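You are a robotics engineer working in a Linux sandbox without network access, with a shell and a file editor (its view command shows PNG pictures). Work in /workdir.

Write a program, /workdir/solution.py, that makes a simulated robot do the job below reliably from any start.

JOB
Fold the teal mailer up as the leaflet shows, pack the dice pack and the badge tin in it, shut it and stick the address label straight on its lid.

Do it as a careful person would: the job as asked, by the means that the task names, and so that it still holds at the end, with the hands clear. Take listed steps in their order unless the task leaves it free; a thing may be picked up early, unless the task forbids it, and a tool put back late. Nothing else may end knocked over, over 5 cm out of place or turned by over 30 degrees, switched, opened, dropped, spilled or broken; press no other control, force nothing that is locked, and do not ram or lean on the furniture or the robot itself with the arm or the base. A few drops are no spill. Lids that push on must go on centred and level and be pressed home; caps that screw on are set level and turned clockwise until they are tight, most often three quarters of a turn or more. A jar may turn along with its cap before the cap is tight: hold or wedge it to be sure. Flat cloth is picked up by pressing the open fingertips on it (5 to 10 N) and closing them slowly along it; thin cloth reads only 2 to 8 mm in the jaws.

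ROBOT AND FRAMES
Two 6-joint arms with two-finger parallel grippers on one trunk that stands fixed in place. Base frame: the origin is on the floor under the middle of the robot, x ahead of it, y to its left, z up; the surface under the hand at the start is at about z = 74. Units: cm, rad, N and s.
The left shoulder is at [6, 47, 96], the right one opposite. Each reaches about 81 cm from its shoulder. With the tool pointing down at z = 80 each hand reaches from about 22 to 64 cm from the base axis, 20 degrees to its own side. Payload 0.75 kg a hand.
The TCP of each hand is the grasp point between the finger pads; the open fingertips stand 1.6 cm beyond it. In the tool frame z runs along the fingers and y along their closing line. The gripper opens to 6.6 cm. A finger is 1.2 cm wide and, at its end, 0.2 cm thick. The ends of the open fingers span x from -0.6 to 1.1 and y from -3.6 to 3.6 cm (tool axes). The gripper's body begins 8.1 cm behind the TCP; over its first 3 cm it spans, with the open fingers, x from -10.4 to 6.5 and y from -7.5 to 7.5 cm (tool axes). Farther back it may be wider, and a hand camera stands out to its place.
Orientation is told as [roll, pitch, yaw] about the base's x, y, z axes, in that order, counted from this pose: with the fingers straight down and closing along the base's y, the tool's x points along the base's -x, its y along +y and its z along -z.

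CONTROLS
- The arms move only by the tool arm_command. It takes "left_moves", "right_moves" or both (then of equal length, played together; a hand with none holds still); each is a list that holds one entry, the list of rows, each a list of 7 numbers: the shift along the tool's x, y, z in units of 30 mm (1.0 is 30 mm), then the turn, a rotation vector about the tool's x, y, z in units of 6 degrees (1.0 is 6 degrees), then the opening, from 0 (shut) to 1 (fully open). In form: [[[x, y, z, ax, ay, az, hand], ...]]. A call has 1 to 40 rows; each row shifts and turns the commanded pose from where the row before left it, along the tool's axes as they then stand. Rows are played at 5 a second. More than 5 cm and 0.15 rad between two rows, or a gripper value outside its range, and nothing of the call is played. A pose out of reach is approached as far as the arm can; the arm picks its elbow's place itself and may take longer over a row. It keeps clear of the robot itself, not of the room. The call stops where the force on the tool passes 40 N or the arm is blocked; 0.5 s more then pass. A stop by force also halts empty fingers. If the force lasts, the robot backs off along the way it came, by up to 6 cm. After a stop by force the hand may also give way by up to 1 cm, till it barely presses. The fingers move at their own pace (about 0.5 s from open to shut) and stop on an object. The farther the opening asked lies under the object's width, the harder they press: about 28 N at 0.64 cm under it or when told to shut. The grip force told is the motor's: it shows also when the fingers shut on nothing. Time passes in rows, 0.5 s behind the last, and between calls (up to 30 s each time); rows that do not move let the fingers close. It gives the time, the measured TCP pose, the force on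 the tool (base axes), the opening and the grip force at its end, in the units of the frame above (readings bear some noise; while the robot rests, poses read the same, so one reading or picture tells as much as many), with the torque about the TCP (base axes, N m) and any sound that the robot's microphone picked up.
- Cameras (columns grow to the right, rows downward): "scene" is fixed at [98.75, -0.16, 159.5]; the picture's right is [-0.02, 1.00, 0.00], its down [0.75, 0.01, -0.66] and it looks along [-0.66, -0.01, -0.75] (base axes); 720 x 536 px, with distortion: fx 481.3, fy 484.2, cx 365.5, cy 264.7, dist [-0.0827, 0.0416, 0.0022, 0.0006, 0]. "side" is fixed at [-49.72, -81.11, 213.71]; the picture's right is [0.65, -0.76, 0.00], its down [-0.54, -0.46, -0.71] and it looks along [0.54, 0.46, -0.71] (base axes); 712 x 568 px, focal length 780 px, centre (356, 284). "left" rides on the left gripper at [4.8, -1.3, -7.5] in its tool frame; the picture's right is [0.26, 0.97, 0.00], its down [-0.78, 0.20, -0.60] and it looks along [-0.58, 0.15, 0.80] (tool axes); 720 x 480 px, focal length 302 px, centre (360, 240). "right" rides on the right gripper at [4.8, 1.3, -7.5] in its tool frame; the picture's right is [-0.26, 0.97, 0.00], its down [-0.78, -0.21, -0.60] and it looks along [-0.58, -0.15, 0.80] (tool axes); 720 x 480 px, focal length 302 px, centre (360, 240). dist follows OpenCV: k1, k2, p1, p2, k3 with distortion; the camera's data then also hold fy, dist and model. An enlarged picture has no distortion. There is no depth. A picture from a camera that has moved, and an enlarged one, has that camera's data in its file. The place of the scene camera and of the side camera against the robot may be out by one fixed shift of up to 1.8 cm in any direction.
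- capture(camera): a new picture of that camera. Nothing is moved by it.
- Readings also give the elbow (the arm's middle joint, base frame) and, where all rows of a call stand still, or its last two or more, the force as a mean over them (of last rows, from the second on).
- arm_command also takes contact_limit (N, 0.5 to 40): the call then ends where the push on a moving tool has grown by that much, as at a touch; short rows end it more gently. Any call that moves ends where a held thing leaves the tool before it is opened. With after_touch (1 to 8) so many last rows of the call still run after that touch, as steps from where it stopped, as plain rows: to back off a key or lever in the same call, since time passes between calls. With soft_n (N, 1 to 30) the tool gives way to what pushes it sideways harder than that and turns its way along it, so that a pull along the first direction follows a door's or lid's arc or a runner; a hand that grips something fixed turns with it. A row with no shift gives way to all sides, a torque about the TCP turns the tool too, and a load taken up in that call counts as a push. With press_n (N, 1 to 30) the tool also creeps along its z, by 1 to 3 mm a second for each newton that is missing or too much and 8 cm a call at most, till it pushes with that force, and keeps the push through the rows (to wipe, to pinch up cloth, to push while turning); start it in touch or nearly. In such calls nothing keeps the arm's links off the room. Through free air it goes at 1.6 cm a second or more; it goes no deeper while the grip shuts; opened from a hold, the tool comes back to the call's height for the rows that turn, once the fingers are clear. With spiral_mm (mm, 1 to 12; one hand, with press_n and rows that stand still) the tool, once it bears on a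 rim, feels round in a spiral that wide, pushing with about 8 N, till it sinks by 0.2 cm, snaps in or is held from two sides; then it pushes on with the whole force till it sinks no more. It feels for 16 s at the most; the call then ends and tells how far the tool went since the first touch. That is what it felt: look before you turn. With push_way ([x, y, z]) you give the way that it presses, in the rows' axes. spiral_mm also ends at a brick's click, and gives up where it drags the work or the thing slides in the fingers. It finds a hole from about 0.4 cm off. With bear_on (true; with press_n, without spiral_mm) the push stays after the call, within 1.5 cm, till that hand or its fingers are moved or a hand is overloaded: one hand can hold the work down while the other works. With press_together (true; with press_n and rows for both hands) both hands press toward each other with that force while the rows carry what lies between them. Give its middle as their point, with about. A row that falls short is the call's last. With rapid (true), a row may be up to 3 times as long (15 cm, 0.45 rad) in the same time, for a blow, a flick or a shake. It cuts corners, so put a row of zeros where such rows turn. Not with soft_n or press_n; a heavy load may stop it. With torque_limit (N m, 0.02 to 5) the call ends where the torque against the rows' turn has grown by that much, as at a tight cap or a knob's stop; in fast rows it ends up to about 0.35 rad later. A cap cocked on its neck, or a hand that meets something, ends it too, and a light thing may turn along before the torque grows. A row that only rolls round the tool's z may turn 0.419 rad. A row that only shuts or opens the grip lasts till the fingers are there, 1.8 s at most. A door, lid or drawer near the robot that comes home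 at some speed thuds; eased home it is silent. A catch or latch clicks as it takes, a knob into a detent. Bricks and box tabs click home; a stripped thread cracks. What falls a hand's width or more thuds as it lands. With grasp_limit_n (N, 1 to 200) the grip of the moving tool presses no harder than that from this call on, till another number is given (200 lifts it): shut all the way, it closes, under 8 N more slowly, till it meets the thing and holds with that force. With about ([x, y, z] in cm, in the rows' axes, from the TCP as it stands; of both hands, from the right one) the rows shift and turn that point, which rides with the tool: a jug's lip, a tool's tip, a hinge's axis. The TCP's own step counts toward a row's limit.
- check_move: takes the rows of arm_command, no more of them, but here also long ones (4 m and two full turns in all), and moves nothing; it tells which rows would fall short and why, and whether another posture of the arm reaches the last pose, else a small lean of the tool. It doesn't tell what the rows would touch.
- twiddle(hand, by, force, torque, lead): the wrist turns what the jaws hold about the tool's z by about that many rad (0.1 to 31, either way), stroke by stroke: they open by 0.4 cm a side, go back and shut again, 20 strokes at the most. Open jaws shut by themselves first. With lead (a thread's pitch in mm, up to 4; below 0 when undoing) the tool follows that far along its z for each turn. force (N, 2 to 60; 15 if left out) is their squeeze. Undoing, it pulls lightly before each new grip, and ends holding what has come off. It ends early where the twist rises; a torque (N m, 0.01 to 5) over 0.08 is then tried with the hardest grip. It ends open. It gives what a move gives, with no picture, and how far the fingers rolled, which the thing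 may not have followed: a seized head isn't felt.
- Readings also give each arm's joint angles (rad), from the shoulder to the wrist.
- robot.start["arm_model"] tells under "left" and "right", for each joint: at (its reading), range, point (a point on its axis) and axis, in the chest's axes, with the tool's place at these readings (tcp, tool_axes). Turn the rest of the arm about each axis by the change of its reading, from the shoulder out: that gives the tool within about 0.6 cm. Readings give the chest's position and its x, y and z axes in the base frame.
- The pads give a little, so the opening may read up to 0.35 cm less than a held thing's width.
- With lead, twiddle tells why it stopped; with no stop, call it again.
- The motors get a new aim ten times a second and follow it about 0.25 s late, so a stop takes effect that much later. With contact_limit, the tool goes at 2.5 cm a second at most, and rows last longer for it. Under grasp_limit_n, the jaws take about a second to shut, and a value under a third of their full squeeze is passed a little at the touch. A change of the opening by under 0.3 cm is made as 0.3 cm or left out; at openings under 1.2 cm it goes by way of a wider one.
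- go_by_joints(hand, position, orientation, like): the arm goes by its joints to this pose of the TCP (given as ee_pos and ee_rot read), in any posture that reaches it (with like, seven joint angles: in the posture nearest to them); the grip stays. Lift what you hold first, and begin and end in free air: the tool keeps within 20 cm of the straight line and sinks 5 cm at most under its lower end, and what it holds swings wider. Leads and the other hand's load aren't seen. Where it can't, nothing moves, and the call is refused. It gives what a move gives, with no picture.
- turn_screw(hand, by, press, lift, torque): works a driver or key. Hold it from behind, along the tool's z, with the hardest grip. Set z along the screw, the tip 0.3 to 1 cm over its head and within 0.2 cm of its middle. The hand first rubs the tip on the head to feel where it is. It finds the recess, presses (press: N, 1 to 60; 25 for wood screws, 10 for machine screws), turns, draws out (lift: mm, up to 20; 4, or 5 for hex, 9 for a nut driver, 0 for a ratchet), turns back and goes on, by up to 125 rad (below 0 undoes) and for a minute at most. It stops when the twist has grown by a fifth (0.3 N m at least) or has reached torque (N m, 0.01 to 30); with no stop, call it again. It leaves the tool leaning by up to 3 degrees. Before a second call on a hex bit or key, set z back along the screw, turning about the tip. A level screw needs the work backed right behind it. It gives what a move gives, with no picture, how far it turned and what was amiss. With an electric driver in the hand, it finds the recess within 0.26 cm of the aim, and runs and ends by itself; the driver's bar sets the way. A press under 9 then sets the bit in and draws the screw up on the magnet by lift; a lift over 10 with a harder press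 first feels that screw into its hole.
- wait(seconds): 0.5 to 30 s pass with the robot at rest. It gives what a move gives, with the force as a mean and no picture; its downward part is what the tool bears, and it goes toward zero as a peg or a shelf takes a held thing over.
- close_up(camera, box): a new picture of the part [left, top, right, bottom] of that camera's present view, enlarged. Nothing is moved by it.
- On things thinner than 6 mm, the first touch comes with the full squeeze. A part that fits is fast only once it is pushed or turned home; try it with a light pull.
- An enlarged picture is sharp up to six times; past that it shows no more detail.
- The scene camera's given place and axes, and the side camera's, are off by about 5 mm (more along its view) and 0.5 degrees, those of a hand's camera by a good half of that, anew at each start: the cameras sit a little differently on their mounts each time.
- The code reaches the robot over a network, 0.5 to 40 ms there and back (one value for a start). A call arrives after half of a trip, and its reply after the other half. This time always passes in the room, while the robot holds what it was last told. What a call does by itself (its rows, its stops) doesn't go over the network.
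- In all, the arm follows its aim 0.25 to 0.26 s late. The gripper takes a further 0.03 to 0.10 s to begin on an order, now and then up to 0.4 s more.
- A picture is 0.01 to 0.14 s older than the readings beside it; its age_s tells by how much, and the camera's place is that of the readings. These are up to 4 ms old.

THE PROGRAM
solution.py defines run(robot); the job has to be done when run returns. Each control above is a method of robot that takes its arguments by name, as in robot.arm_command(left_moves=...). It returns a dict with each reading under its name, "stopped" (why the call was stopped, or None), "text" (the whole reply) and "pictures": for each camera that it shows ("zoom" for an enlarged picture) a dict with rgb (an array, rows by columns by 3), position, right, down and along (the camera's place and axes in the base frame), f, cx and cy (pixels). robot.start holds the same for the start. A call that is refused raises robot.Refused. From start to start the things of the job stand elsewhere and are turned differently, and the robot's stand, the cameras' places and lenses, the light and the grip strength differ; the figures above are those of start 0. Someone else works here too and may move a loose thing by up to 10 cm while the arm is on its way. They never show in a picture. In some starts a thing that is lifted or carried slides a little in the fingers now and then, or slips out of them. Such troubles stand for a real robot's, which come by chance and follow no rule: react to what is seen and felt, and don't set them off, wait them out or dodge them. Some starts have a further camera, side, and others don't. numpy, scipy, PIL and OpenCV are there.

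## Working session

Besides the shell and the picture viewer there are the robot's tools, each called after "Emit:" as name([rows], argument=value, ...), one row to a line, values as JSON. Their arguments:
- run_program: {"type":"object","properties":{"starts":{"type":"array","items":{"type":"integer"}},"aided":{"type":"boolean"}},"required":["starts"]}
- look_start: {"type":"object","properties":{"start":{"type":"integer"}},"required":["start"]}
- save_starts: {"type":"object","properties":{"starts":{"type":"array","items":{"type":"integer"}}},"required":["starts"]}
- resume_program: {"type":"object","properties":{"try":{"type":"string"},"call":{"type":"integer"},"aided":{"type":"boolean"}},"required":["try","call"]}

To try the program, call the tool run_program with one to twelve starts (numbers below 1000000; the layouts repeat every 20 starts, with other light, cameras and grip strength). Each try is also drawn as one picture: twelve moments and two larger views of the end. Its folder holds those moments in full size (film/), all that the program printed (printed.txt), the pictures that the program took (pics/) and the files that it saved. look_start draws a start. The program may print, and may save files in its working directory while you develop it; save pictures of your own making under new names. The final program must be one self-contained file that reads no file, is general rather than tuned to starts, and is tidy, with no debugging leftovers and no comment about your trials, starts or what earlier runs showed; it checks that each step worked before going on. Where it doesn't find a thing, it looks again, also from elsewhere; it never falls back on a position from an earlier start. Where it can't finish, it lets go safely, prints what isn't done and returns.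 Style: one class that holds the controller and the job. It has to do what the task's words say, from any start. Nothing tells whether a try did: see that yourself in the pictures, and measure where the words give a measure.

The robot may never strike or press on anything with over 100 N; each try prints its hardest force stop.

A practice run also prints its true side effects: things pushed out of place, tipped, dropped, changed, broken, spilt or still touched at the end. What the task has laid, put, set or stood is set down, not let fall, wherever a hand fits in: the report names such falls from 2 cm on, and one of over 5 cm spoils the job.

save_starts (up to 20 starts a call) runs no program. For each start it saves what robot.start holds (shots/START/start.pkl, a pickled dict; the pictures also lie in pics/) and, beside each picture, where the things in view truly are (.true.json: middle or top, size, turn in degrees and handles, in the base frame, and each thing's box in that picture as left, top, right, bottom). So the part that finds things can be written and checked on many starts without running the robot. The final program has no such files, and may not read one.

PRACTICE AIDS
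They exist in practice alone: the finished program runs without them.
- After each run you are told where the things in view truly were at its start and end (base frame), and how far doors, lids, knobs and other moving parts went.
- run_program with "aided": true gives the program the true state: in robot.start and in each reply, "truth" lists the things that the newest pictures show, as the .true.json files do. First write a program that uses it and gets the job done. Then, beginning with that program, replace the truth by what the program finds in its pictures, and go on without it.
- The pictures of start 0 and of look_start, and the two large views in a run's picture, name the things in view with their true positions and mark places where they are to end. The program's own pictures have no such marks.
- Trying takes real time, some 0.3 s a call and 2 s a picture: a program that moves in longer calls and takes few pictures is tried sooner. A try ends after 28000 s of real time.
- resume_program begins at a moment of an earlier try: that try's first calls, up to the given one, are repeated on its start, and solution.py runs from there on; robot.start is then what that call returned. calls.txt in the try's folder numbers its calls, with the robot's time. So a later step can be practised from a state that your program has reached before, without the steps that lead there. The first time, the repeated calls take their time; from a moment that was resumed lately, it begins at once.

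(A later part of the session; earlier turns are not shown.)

```bash
cd /workdir/dev; for f in model.py e7.py e13.py e15.py e17.py; do echo "#### $f"; cat $f; done
```

```text
#### model.py
def mirror(half): return half+[(-x,y) for x,y in half[::-1]]
def make_panels():
    P={'base':(None,0,0,mirror([(9.33,-5.4),(9.33,5.4)])),
       'front':('base',(0,-5.4),(-1,0,0),mirror([(1.0,-11.28),(9,-11.28),(9,-5.4)])+[(-.9,-10.8),(-.5,-10.4),(.5,-10.4),(.9,-10.8)]),
       'back':('base',(0,5.4),(1,0,0),mirror([(9,5.4),(9,11.29)])),
       'lid':('back',(0,11.29),(1,0,0),mirror([(8.22,11.29),(8.22,21.73)])),
       'tuck':('lid',(0,21.73),(1,0,0),mirror([(7.67,21.73),(7.67,25),(7.4,26),(6.67,26.73),(5.67,27)]))}
    for s,n in((-1,'L'),(1,'R')):
        f=lambda pts:[(s*x,y) for x,y in pts][::s]
        ear=[(9,5.74),(13.45,5.74),(13.9,6.1),(13.9,9.5),(11.3,10.95),(9,11.05)]
        P['fear'+n]=('front',(9*s,0),(0,-s,0),f([(x,-y) for x,y in ear[::-1]]))
        P['bear'+n]=('back',(9*s,0),(0,-s,0),f(ear))
        P['outer'+n]=('base',(9.33*s,0),(0,-s,0),f([(9.33,-5.51),(15.23,-5.51),(15.23,5.51),(9.33,5.51)]))
        P['top'+n]=('outer'+n,(15.23*s,0),(0,-s,0),f([(15.23,-5.08),(15.92,-5.08),(15.92,5.08),(15.23,5.08)]))
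        side=[(21.57,1.9),(21.92,2),(21.92,3.75),(21.57,3.85),(21.57,4.8),(15.92,5.06)]
        P['inner'+n]=('top'+n,(15.92*s,0),(0,-s,0),f([(x,-y) for x,y in side[::-1]]+side))
        P['wing'+n]=('lid',(8.22*s,0),(0,-s,0),f([(8.22,11.4),(9.32,11.87),(10.44,12.56),(11.9,14.11),(13.14,16.02),(13.14,19.3),(8.22,21.06)]))
    return P
PANELS=make_panels()
def frames(a):
    F={}
    for n,(par,pt,ax,poly) in PANELS.items():
        if par is None: F[n]=(np.eye(3),np.zeros(3)); continue
        R,t=F[par]; Q=rv(np.array(ax)*np.radians(a.get(n,0))); p=np.array([*pt,.15]); F[n]=(R@Q,t+R@(p-Q@p))
    return F
def place(a,n,x,y,z=.15): R,t=frames(a)[n]; return t+R@[x,y,z]
#### e7.py
Z=np.array([0,0,1.])
def hand(s): return 'right' if s>0 else 'left'
def inw(s,lean,roll=0): return tool(lean,180 if s>0 else 0,roll)
def unflip(c):
    for h in H:
        if c.q[h][4]<0:
            c.mv(**{h:[K(c.want(h)+[0,0,8])]})
            q=ik(h,[33,-24.*SG[h],98],R0); c.call('go_by_joints',hand=h,position=[33,-24.*SG[h],98],orientation=[0,0,0],like=list(map(float,np.insert(q,2,0))))
            c.cmd[h]=(np.array([33,-24.*SG[h],98]),R0); c.q[h]=c.joints(h); log('unflip',c.q[h])
def drag(c,goal,X=17.5,Y=0,lean=30):
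    c.mv(**{hand(s):[K((s*(X+2),Y,8),inw(s,lean),0,side=0),K((s*X,Y,1.5)),K((s*X,Y,.35),n=2),K(F=(0,0,-5))] for s in(-1,1)})
    P={s:c.pt(hand(s))*[1,1,0]+Z*.35 for s in(-1,1)}
    o,B=c.B(); d=B.T@np.r_[np.array(goal[:2])-c.box[:2],0]; a=goal[2]-c.box[2]; n=int(max(2,np.linalg.norm(d)/.8,abs(a)/.06))
    c.mv(**{hand(s):[K(d*u+rz(a*u)@P[s],rz(a*u)@inw(s,lean)) for u in np.arange(1,n+1)/n] for s in(-1,1)})
    c.box=np.array(goal,float)
    for h in H: c.F[h]=np.array([0,0,-5.])
    for i in range(4):
        e={s:(P[s]-c.pt(hand(s)))*[1,1,0] for s in(-1,1)}; log('drag err',e[-1],e[1])
        if max(np.linalg.norm(v) for v in e.values())<.4: break
        c.mv(**{hand(s):[K(F=c.F[hand(s)]+1.5*e[s],n=2)] for s in(-1,1)})
    c.mv(**{hand(s):[K(F=(0,0,-5),n=2),K(F=0),K(P[s]+Z*1.2,n=2),K(P[s]+[s*3,0,7])] for s in(-1,1)})
    c.tr('dragged',sync=True)
def hold(c,s,p,lean=35,F=15,R=None,up=7):
    h=hand(s); R=inw(s,lean) if R is None else R; c.mv(**{h:[K((*p,up),R,0,side=0),K((*p,1.3)),K((*p,.32),n=3),K(F=(0,0,-F))]})
def unhold(c,s,up=7):
    h=hand(s); p=c.want(h); c.mv(**{h:[K(F=(0,0,-4),n=2),K(F=0),K(p+Z,n=2),K(p+Z*up)]})
def pry(c,h,hinge,d,L,top=40,lean=18,N=4,g=.7,R=None,up=4,D=8,rows=4):
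    """hinge point, d = horizontal unit vector from edge toward hinge; ends holding the edge up"""
    hinge=np.array(hinge,float); d=np.array(d,float); az=np.degrees(np.arctan2(d[1],d[0]))
    R=tool(lean,az,az if abs(az)<100 else az-180) if R is None else R; e=hinge-d*L
    arc=lambda a:K(hinge-d*(L+.1)*np.cos(a)+Z*(L+.1)*np.sin(a),F=N*(d*np.cos(a)-Z*np.sin(a)))
    c.mv(**{h:[K(e-d*1+Z*up,R,g,side=low(R)),K(e-d*.8+Z*.6),K(e-d*.5,n=2,F=-2*Z),K(e-d*.1,F=d*N-2*Z,n=2),K(F=d*N-D*Z,n=2)]})
    c.mv(**{h:[K(F=d*N-Z,n=2)]+[arc(a) for a in np.radians(np.linspace(0,top,rows+1)[1:])]+[K(n=1),K(e-d*.5+Z*L*np.sin(np.radians(top)),F=0),K(e-d*1.5+Z*up)]},step=5)
def mark(c,t): log('MARK',t,c.n)
def ori(s,a,b=0,roll=0):
    """tip points inward by a, toward the lid by b; roll as for the left hand"""
    return Ry(s*a)@Rx(b)@Rz(90-s*roll)@R0
#### e13.py
def wall_up(c,s):
    h=hand(s); n='LR'[s>0]; c.busy=['outer'+n,'top'+n,'inner'+n]; P=lambda x,z,y=-1:(s*x,y,z); V=lambda x,z:np.array([-s*x,0,z])
    A=lambda th,r:P(9.33+r*np.cos(np.radians(th)),.15+r*np.sin(np.radians(th)))
    pry(c,h,(s*9.33,0,0),(-s,0,0),12.24,top=48,N=3,R=ori(s,18),rows=9,up=5); c.tr('pried',('scene',h),sync=True)
    if c.seen.get(n.lower()+'ow',0)<8: raise Stop('no set')
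    R=ori(s,50); c.mv(**{h:[K(P(25,4),R,.9,side=low(R)),K(P(24,1.5)),K(P(21,1),n=3),K(P(19.5,1.3),F=V(.3,.3),n=2)]}); c.sb(h); c.tr('under')
    for p,a,b,g in((P(17.3,2.2),50,0,.7),(A(33,6.3),50,0,.4),(A(55,6.2),32,0,.3),(A(72,6.2),15,15,.3),(A(89,6.2),-3,25,.3)):
        c.mv(**{h:[K(p,ori(s,a,b),g,F=V(np.cos(np.radians(a)),np.sin(np.radians(a))),n=3)]}); c.sb(h); c.tr(a)
    c.call('wait',seconds=2); mark(c,'outer up')
def top_fold(c,s):
    h=hand(s); P=lambda x,z,y=-1:(s*x,y,z); A=lambda th,r:P(9.33+r*np.cos(np.radians(th)),.15+r*np.sin(np.radians(th)))
    c.mv(**{h:[K(A(78,6.15),ori(s,5,22),F=0,n=3)]}); c.mv(**{h:[K(A(80,6.15),g=0,side=0,n=4),K(n=3)]}); c.sb(h); c.tr('clamp',('scene',h))
    for th,a in((68,-10),(58,-25),(50,-42)):
        c.mv(**{h:[K(A(th,6.15),ori(s,a,22),n=4)]}); c.sb(h); c.tr(a)
    c.call('wait',seconds=2); c.tr('held')
    c.mv(**{h:[K(A(50,6.15),ori(s,-12,22)),K(g=.4,n=3),K(P(12.3,12.5,-3),ori(s,0,20))]}); c.tr('free',sync=True); mark(c,'top folded')
def curl(c,s):
    h=hand(s); P=lambda x,z,y=-1:(s*x,y,z); V=lambda x,z:np.array([-s*x,0,z])
    R=ori(s,20,16); c.mv(**{h:[K(P(15,13),R,1.,side=-low(R)),K(P(14.5,10))]})
    for x,z,a,b,g,F in((11,9.8,20,16,1,(.5,0)),(8,9,18,20,1,(.8,-.3)),(6,7.5,16,23,1,(.5,-.8)),(4.8,5.8,14,25,1,(0,-1.5)),(5,4,12,26,.9,(-.7,-2)),(6.2,2.7,8,26,.62,(-1.5,-1.5)),(7.5,2.2,3,26,.38,(-1,-1))):
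        c.mv(**{h:[K(P(x,z),ori(s,a,b),g,F=V(*F),n=3)]}); c.sb(h); c.tr((x,z))
    mark(c,'straddled')
    c.mv(**{h:[K(P(9,2.3),ori(s,0,26),.25,F=0,side=0,n=3)]}); c.tr('near')
    r=c.mv(**{h:[K(g=0,n=4),K(n=3)]}); c.sb(h); c.tr('squeezed',('scene',h))
    c.mv(**{h:[K(g=.5,n=3),K(P(9,9,-3))]}); c.tr('released',('scene',h))
def run(robot):
    c=start(robot)
    try:
        c.ang={'front':71,'back':62,'wingL':18,'fearL':83,'bearL':78}
        unhold(c,1,4); c.mv(right=[K((16,-4,9))]); c.sw(right=K((12,-2,8),ori(1,28,0,90))); hold(c,1,(6.5,-1),F=15,up=4,R=ori(1,28,0,90))
        c.sw(left=K((-23,0,7),ori(-1,18),.7,side=0))
        wall_up(c,-1); top_fold(c,-1); curl(c,-1)
    except Exception as e: log('EXC',repr(e))
    finally: c.keep()
#### e15.py
def side(s,lean,az,roll): return tool(lean,az,roll) if s<0 else tool(lean,180-az,-roll)
def flap(name,a,p,yaw,up):
    Q,o=frames(a)[name]; z=np.array([np.cos(np.radians(yaw)),np.sin(np.radians(yaw)),0])
    return o+Q@[*p,.15],Q@frame(z,[0,up,0])
def scoop(c,edge,t,R,deep=1.5):
    h='left'; d=unit(R[:,2]*[1,1,0]); p=np.array(edge)+d*deep
    c.sw(left=K(p-d*3.5+Z*6,R,.4,side=low(R)))
    c.mv(left=[K(p-d*3.3+Z*1),K(p-d*3+Z*.45,n=2),K(p+Z*.45,n=5),K(p+Z*1),K(t+[0,0,-.2],n=3),K(t,g=0,n=5),K(n=3)]); c.side[h]=0; c.sb(h,'pinch'); c.tr('pinch')
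def arc(end,X,a,r,off=0):
    u=np.radians(a); n=np.array([0,-end*np.sin(u),np.cos(u)]); return np.array([X,end*(5.4+r*np.cos(u)),.15+r*np.sin(u)])-off*n,n
def back_wall(c):
    h='left'; c.ang={}; c.busy=['wingL']
    hold(c,1,(4,16),F=18)
    pry(c,h,(-8.22,17.6,0),(1,0,0),4.92,top=42,N=5.5); c.tr('pried',sync=True)
    wing=lambda th,d:flap('wingL',{'back':th,'lid':d-th,'wingL':np.interp(d,[0,60],[40,8])},(-11.4,18),-18,1)
    scoop(c,(-13.1,18.5,0),*wing(0,0))
    unhold(c,1); hold(c,1,(17,0),22,16); mark(c,'pinched'); c.busy=['wingL','lid','tuck','back']
    back_pull(c)
def back_pull(c):
    h='left'; c.busy=['wingL','lid','tuck','back']; c.ang={}
    wing=lambda th,w:flap('wingL',{'back':th,'wingL':w},(-11.4,18),-18,1)
    c.mv(left=[K(*wing(th,np.interp(th,[0,60],[40,8]))) for th in np.linspace(0,135,26)[1:]]); c.sb(h); c.tr(135); c.call('wait',seconds=5); c.tr('',('scene','right'))
    c.mv(left=[K(*wing(th,w)) for th,w in((125,4),(115,0),(105,-12),(95,-22),(85,-22),(76,-5))])
    t,R=wing(76,-5); c.mv(left=[K(g=.5,n=4),K(t-R[:,2]*6)]); c.tr('released',('scene','right')); c.ang={'back':68}; c.busy=[]; mark(c,'back set')
def back_press(c):
    h='left'; X=-4; P=lambda a,r=4.8:arc(1,X,a,r)[0]; N=lambda a:arc(1,X,a,1)[1]; R=ori(-1,28,-8)
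    c.sw(left=K((-19,15,16),ori(-1,40,-8),0,side=0)); c.mv(left=[K((X-3,16,17),R)]); c.busy=['wingL','lid','tuck','back']
    c.mv(left=[K((X,4,14)),K(P(115,9)),K(P(128,6),F=N(128)*1.5)]+[K(P(a),F=N(a)*F,n=3) for a,F in((135,2.5),(142,4))]); squash(c,P,N)
    c.mv(left=[K(P(140),F=0),K(P(125,7)),K((X,5,14)),K((X-3,14,17)),K((-19,14,16),ori(-1,40,-8))]); c.ang['back']=87; c.busy=[]
    unhold(c,1); c.tr('end',('scene','right'),sync=True); mark(c,'back done')
def squash(c,P,N):
    h='left'; cams=('scene','right'); c.sb(h); c.tr('ploughed',cams)
    c.mv(left=[K(P(151),F=N(150)*8,n=12)]); c.sb(h,c.last['left_ft_force']); c.tr('pressed',cams)
    for i in range(2): c.call('wait',seconds=4); c.sb(h,c.last['left_ft_force']); c.tr('over',cams)
def to_p2(c):
    c.sw(left=K((-20,0,10),inw(-1,20),0,side=0)); drag(c,(42,1,-np.pi/2),15,-2,20); mark(c,'P2')
def front_wall(c):
    h='left'; X=6
    hold(c,1,(3,-3),F=16,R=inw(1,40,110)); c.busy=['front','fearL','fearR']
    pry(c,h,(-9,-8,0),(1,0,0),4.9,top=45,N=3,R=tool(18,0,0),rows=5); c.tr('pried',sync=True)
    ear=lambda th:flap('fearL',{'front':th,'fearL':np.interp(th,[0,50],[40,30])},(-12.3,-8.6),6,1)
    scoop(c,(-13.9,-8.7,0),*ear(0))
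    c.mv(left=[K(*ear(th)) for th in(*range(5,46,5),40,30)]); t,R=ear(30); c.mv(left=[K(g=.4,n=4),K(t-R[:,2]*5)]); c.tr('released',sync=True); mark(c,'front set')
    R=tool(34,58,30); P=lambda a,r=4.9:arc(-1,X,a,r)[0]; N=lambda a:arc(-1,X,a,1)[1]
    unhold(c,1,3); c.mv(right=[K((8,-4,3))]); hold(c,1,(12,0),F=16,up=4,R=tool(40,200,100))
    c.sw(left=K((-8,-13,9),tool(15,60,30),0,side=0))
    c.mv(left=[K(P(0,7.5)+Z*6,R),K(P(0,7.2)+Z*.55),K(P(8,5.3))]+[K(P(a),F=N(a)*np.interp(a,[15,45],[.5,2.2])) for a in range(15,136,8)]+[K(P(142),F=N(142)*4,n=4)]); squash(c,P,N)
    c.mv(left=[K(P(a),F=0) for a in range(143,70,-12)]+[K(P(60,7)),K(P(60,7)+[-8,0,3])]); c.ang['front']=88; c.busy=[]; c.tr('front',sync=True); mark(c,'front done')
def ear(c,s,end):
    h=hand(s); name=('fear' if end<0 else 'bear')+'LR'[s>0]; c.busy=[name]
    def at(e,off=.5,r=3.7):
        Q,o=frames({**c.ang,name:e})[name]; return o+Q@[s*(9+r),end*(5.25+np.interp(e,[90,152],[3,1.4])),-off],Q[:,2]
    R=side(s,*((48,-5,15) if end<0 else (52,15,0)))
    c.mv(**{h:[K(at(-20,1.5,7)[0]+Z*2,R,0,side=0),K(at(-20,1.5)[0])]+[K(at(e)[0],F=at(e)[1]*np.interp(e,[0,25],[0,.8])) for e in np.linspace(0,158,14)]}); c.sb(h,name); c.tr(name)
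    c.call('wait',seconds=3)
    c.mv(**{h:[K(at(e)[0],F=0) for e in np.linspace(158,75,5)[1:]]+[K(at(75,6)[0]+Z*2)]}); c.ang[name]=88; c.tr()
def left_ears(c):
    c.mv(left=[K((-14,-12,7),tool(25,60,30))]); c.sw(left=K((-17,-9,7),side(-1,48,-5,15),0))
    ear(c,-1,-1); c.mv(left=[K((-18,3,5))]); ear(c,-1,1); mark(c,'ears')
def left_wall(c):
    unhold(c,1,4); c.mv(right=[K((14,-6,10))]); c.sw(right=K((12,-3,8),ori(1,28,0,90))); hold(c,1,(6.5,-2.5),F=15,up=4,R=ori(1,28,0,90))
    c.sw(left=K((-23,0,7),ori(-1,18),.7,side=0))
    wall_up(c,-1); top_fold(c,-1); curl(c,-1)
def run(robot):
    c=start(robot)
    try:
        c.tr('start',sync=True)
        for f in STAGES: globals()[f](c)
    except Exception as e: log('EXC',repr(e))
    finally: c.keep()
#### e17.py
def squash(c,P,N,end):
    h='left'; cams=('scene','right')
    def ang(): t=c.pt(h); return np.degrees(np.arctan2(t[2]-.15,end*t[1]-5.4))+2
    c.mv(left=[K(P(151),F=N(150)*7,n=10)])
    F=7
    for i in range(12):
        a=ang()
        if a>157: break
        F=min(F+.7,13); c.mv(left=[K(P(max(151,a+3)),F=N(152)*F,n=5)])
    c.sb(h,(i,round(a),c.last['left_ft_force'])); c.call('wait',seconds=1); c.tr('over',cams)
def back_press(c):
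    h='left'; X=-4; P=lambda a,r=5.:arc(1,X,a,r)[0]; N=lambda a:arc(1,X,a,1)[1]; R=ori(-1,28,-8)
    c.sw(left=K((-19,15,16),ori(-1,40,-8),0,side=0)); c.mv(left=[K((X-3,16,17),R)]); c.busy=['wingL','lid','tuck','back']
    c.mv(left=[K((X,4,14)),K(P(115,9)),K(P(128,6),F=N(128)*1.5)]+[K(P(a),F=N(a)*F,n=3) for a,F in((135,2.5),(142,4))]); squash(c,P,N,1)
    c.mv(left=[K(P(140),F=0),K(P(125,7)),K((X,5,14)),K((X-3,14,17)),K((-19,14,16),ori(-1,40,-8))]); c.ang['back']=93; c.busy=[]
    unhold(c,1); c.tr('end',('scene','right'),sync=True); mark(c,'back done')
def to_p2(c):
    c.sw(left=K((-20,0,10),inw(-1,20),0,side=0)); drag(c,(42,1,-np.pi/2),16.5,-2.5,20); c.tr('',('right',)); mark(c,'P2')
def front_set(c):
    h='left'
    hold(c,1,(3,-3),F=16,R=inw(1,40,110)); c.busy=['front','fearL','fearR']
    pry(c,h,(-9,-8,0),(1,0,0),4.9,top=45,N=3,R=tool(18,0,0),rows=5); c.tr('pried',sync=True)
    ear=lambda th:flap('fearL',{'front':th,'fearL':np.interp(th,[0,50],[40,30])},(-12.3,-8.6),6,1)
    scoop(c,(-13.9,-8.7,0),*ear(0))
    c.mv(left=[K(*ear(th)) for th in(*range(5,46,5),40,30)]); t,R=ear(30); c.mv(left=[K(g=.4,n=4),K(t-R[:,2]*5)]); c.tr('released',sync=True); mark(c,'front set')
def front_press(c):
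    h='left'; X=5; R=tool(34,58,30); P=lambda a,r=5.2:arc(-1,X,a,r)[0]; N=lambda a:arc(-1,X,a,1)[1]
    unhold(c,1,3); c.mv(right=[K((8,-4,3))]); hold(c,1,(12,-1.5),F=16,up=4,R=tool(42,185,100))
    c.sw(left=K((-8,-13,9),tool(15,60,30),0,side=0))
    c.mv(left=[K(P(0,7.5)+Z*6,R),K(P(0,7.2)+Z*.55),K(P(8,5.3))]+[K(P(a),F=N(a)*np.interp(a,[15,45],[.5,2.2])) for a in range(15,136,8)]+[K(P(142),F=N(142)*4,n=4)]); c.tr('',sync=True); squash(c,P,N,-1)
    c.mv(left=[K(P(a),F=0) for a in range(143,70,-12)]+[K(P(60,7)),K(P(60,7)+[-8,0,3])]); c.ang['front']=90; c.busy=[]; c.tr('front',('scene','right'),sync=True); mark(c,'front done')
def ear(c,s,end):
    h=hand(s); name=('fear' if end<0 else 'bear')+'LR'[s>0]; c.busy=[name]
    def at(e,off=.5,r=3.3):
        Q,o=frames({**c.ang,name:e})[name]; return o+Q@[s*(9+r),end*(5.25+np.interp(e,[90,152],[1.9,1.4])),-off],Q[:,2]
    R=side(s,*((48,-5,15) if end<0 else (52,15,0)))
    c.mv(**{h:[K((s*17,end*11,4),R,0,side=0),K((s*13,end*11,2.3)),K(at(-25,1)[0])]+[K(at(e)[0],F=at(e)[1]*np.interp(e,[0,25],[0,.8])) for e in np.linspace(0,158,14)]}); c.sb(h,name); c.tr(name,('scene',hand(-s)))
    c.call('wait',seconds=3)
    c.mv(**{h:[K(at(e)[0],F=0) for e in np.linspace(158,75,5)[1:]]+[K(at(75,6)[0]+Z*3)]}); c.ang[name]=88; c.tr('',('scene',hand(-s)))
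def ears(c,s):
    h=hand(s); c.mv(**{h:[K((s*14,-12,8),side(s,25,60,30))]}); c.sw(**{h:K((s*17,-11,7),side(s,48,-5,15),0)})
    ear(c,s,-1); c.mv(**{h:[K((s*18,3,5))]}); ear(c,s,1); mark(c,'ears')
def left_ears(c): ears(c,-1)
def wall_up(c,s):
    h=hand(s); n='LR'[s>0]; c.busy=['outer'+n,'top'+n,'inner'+n]; P=lambda x,z,y=-1:(s*x,y,z); V=lambda x,z:np.array([-s*x,0,z])
    A=lambda th,r:P(9.33+r*np.cos(np.radians(th)),.15+r*np.sin(np.radians(th)))
    pry(c,h,(s*9.33,0,0),(-s,0,0),12.24,top=48,N=3,R=ori(s,18),rows=9,up=5); c.tr('pried',('scene',h),sync=True)
    if c.seen.get(n.lower()+'ow',0)<8: raise Stop('no set')
    R=ori(s,50); c.mv(**{h:[K(P(24.5,4),R,.9,side=low(R)),K(P(23.5,1.5)),K(P(21,1),n=3),K(P(19.5,1.3),F=V(.3,.3),n=2)]+
      [K(p,ori(s,a,b),g,F=V(np.cos(np.radians(a)),np.sin(np.radians(a))),n=3) for p,a,b,g in((P(17.3,2.2),50,0,.7),(A(33,6.3),50,0,.4),(A(55,6.2),32,0,.3),(A(72,6.2),15,15,.3),(A(89,6.2),-3,25,.3))]})
    c.call('wait',seconds=2); c.tr('up'); mark(c,'outer up')
def top_fold(c,s):
    h=hand(s); P=lambda x,z,y=-1:(s*x,y,z); A=lambda th,r:P(9.33+r*np.cos(np.radians(th)),.15+r*np.sin(np.radians(th)))
    c.mv(**{h:[K(A(78,6.15),ori(s,5,22),F=0,n=3),K(A(80,6.15),g=0,side=0,n=4),K(n=3)]+[K(A(th,6.15),ori(s,a,20),n=4) for th,a in((68,-10),(58,-25),(50,-40))]})
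    c.call('wait',seconds=2); c.tr('held')
    c.mv(**{h:[K(A(50,6.15),ori(s,-12,22)),K(g=.4,n=3),K(P(12.3,12.5,-3),ori(s,0,20))]}); c.tr('free',('scene',h,hand(-s)),sync=True); mark(c,'top folded')
def curl(c,s):
    h=hand(s); P=lambda x,z,y=-1:(s*x,y,z); V=lambda x,z:np.array([-s*x,0,z]); cams=('scene',hand(-s))
    R=ori(s,20,16); c.mv(**{h:[K(P(15,13),R,1.,side=-low(R)),K(P(14.5,10))]+[K(P(x,z),ori(s,a,b),g,F=V(*F),n=3) for x,z,a,b,g,F in((11,9.8,20,16,1,(.5,0)),(8,9,18,20,1,(.8,-.3)),(6,7.5,16,23,1,(.5,-.8)),(4.8,5.8,14,25,1,(0,-1.5)),(5,4,12,26,.9,(-.7,-2)),(6.2,3,8,26,.62,(-1.5,-1.5)),(7.5,3,3,26,.38,(-1,-1)))]}); c.sb(h); c.tr('',cams)
    mark(c,'straddled')
    c.mv(**{h:[K(P(9,3.2),ori(s,0,26),.25,F=0,side=0,n=3)]})
    c.mv(**{h:[K(g=0,n=4),K(n=6)]},opt=dict(grasp_limit_n=8)); c.sb(h); c.tr('squeezed',cams)
    c.mv(**{h:[K(P(9,1.7),F=-11*Z,n=14),K(n=4)]}); c.sb(h,c.last[h+'_ft_force']); c.tr('down',cams)
    c.mv(**{h:[K(F=0,n=3),K(g=.4,n=3),K(P(9,8.5,-4))]},opt=dict(grasp_limit_n=200)); c.tr('released',cams,sync=True); mark(c,'rolled')
def seat(c,s):
    h=hand(s); P=lambda x,z,y=-1:(s*x,y,z); cams=('scene',hand(-s))
    c.mv(**{h:[K(P(8.7,8.5),ori(s,0,18),0,side=0),K(P(8.7,6.9),n=3),K(P(8.7,6.35),n=3),K(P(8.7,6.2),F=-19*Z,n=12)]}); c.sb(h); c.tr('press',cams)
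    c.call('wait',seconds=4); c.sb(h,c.last[h+'_ft_force'])
    c.mv(**{h:[K(F=0,n=3),K(P(9,9,-3))]}); c.tr('seated',cams); mark(c,'seated')
def left_wall(c):
    unhold(c,1,4); c.mv(right=[K((14,-6,10))]); c.sw(right=K((12,-3,8),ori(1,32,8,90))); hold(c,1,(7,-2.5),F=15,up=4,R=ori(1,32,8,90))
    c.sw(left=K((-23,0,7),ori(-1,18),.7,side=0))
    wall_up(c,-1); top_fold(c,-1); curl(c,-1); seat(c,-1); c.ang.update(outerL=90,topL=90,innerL=90,fearL=90,bearL=90,front=88,back=88); c.busy=[]
```

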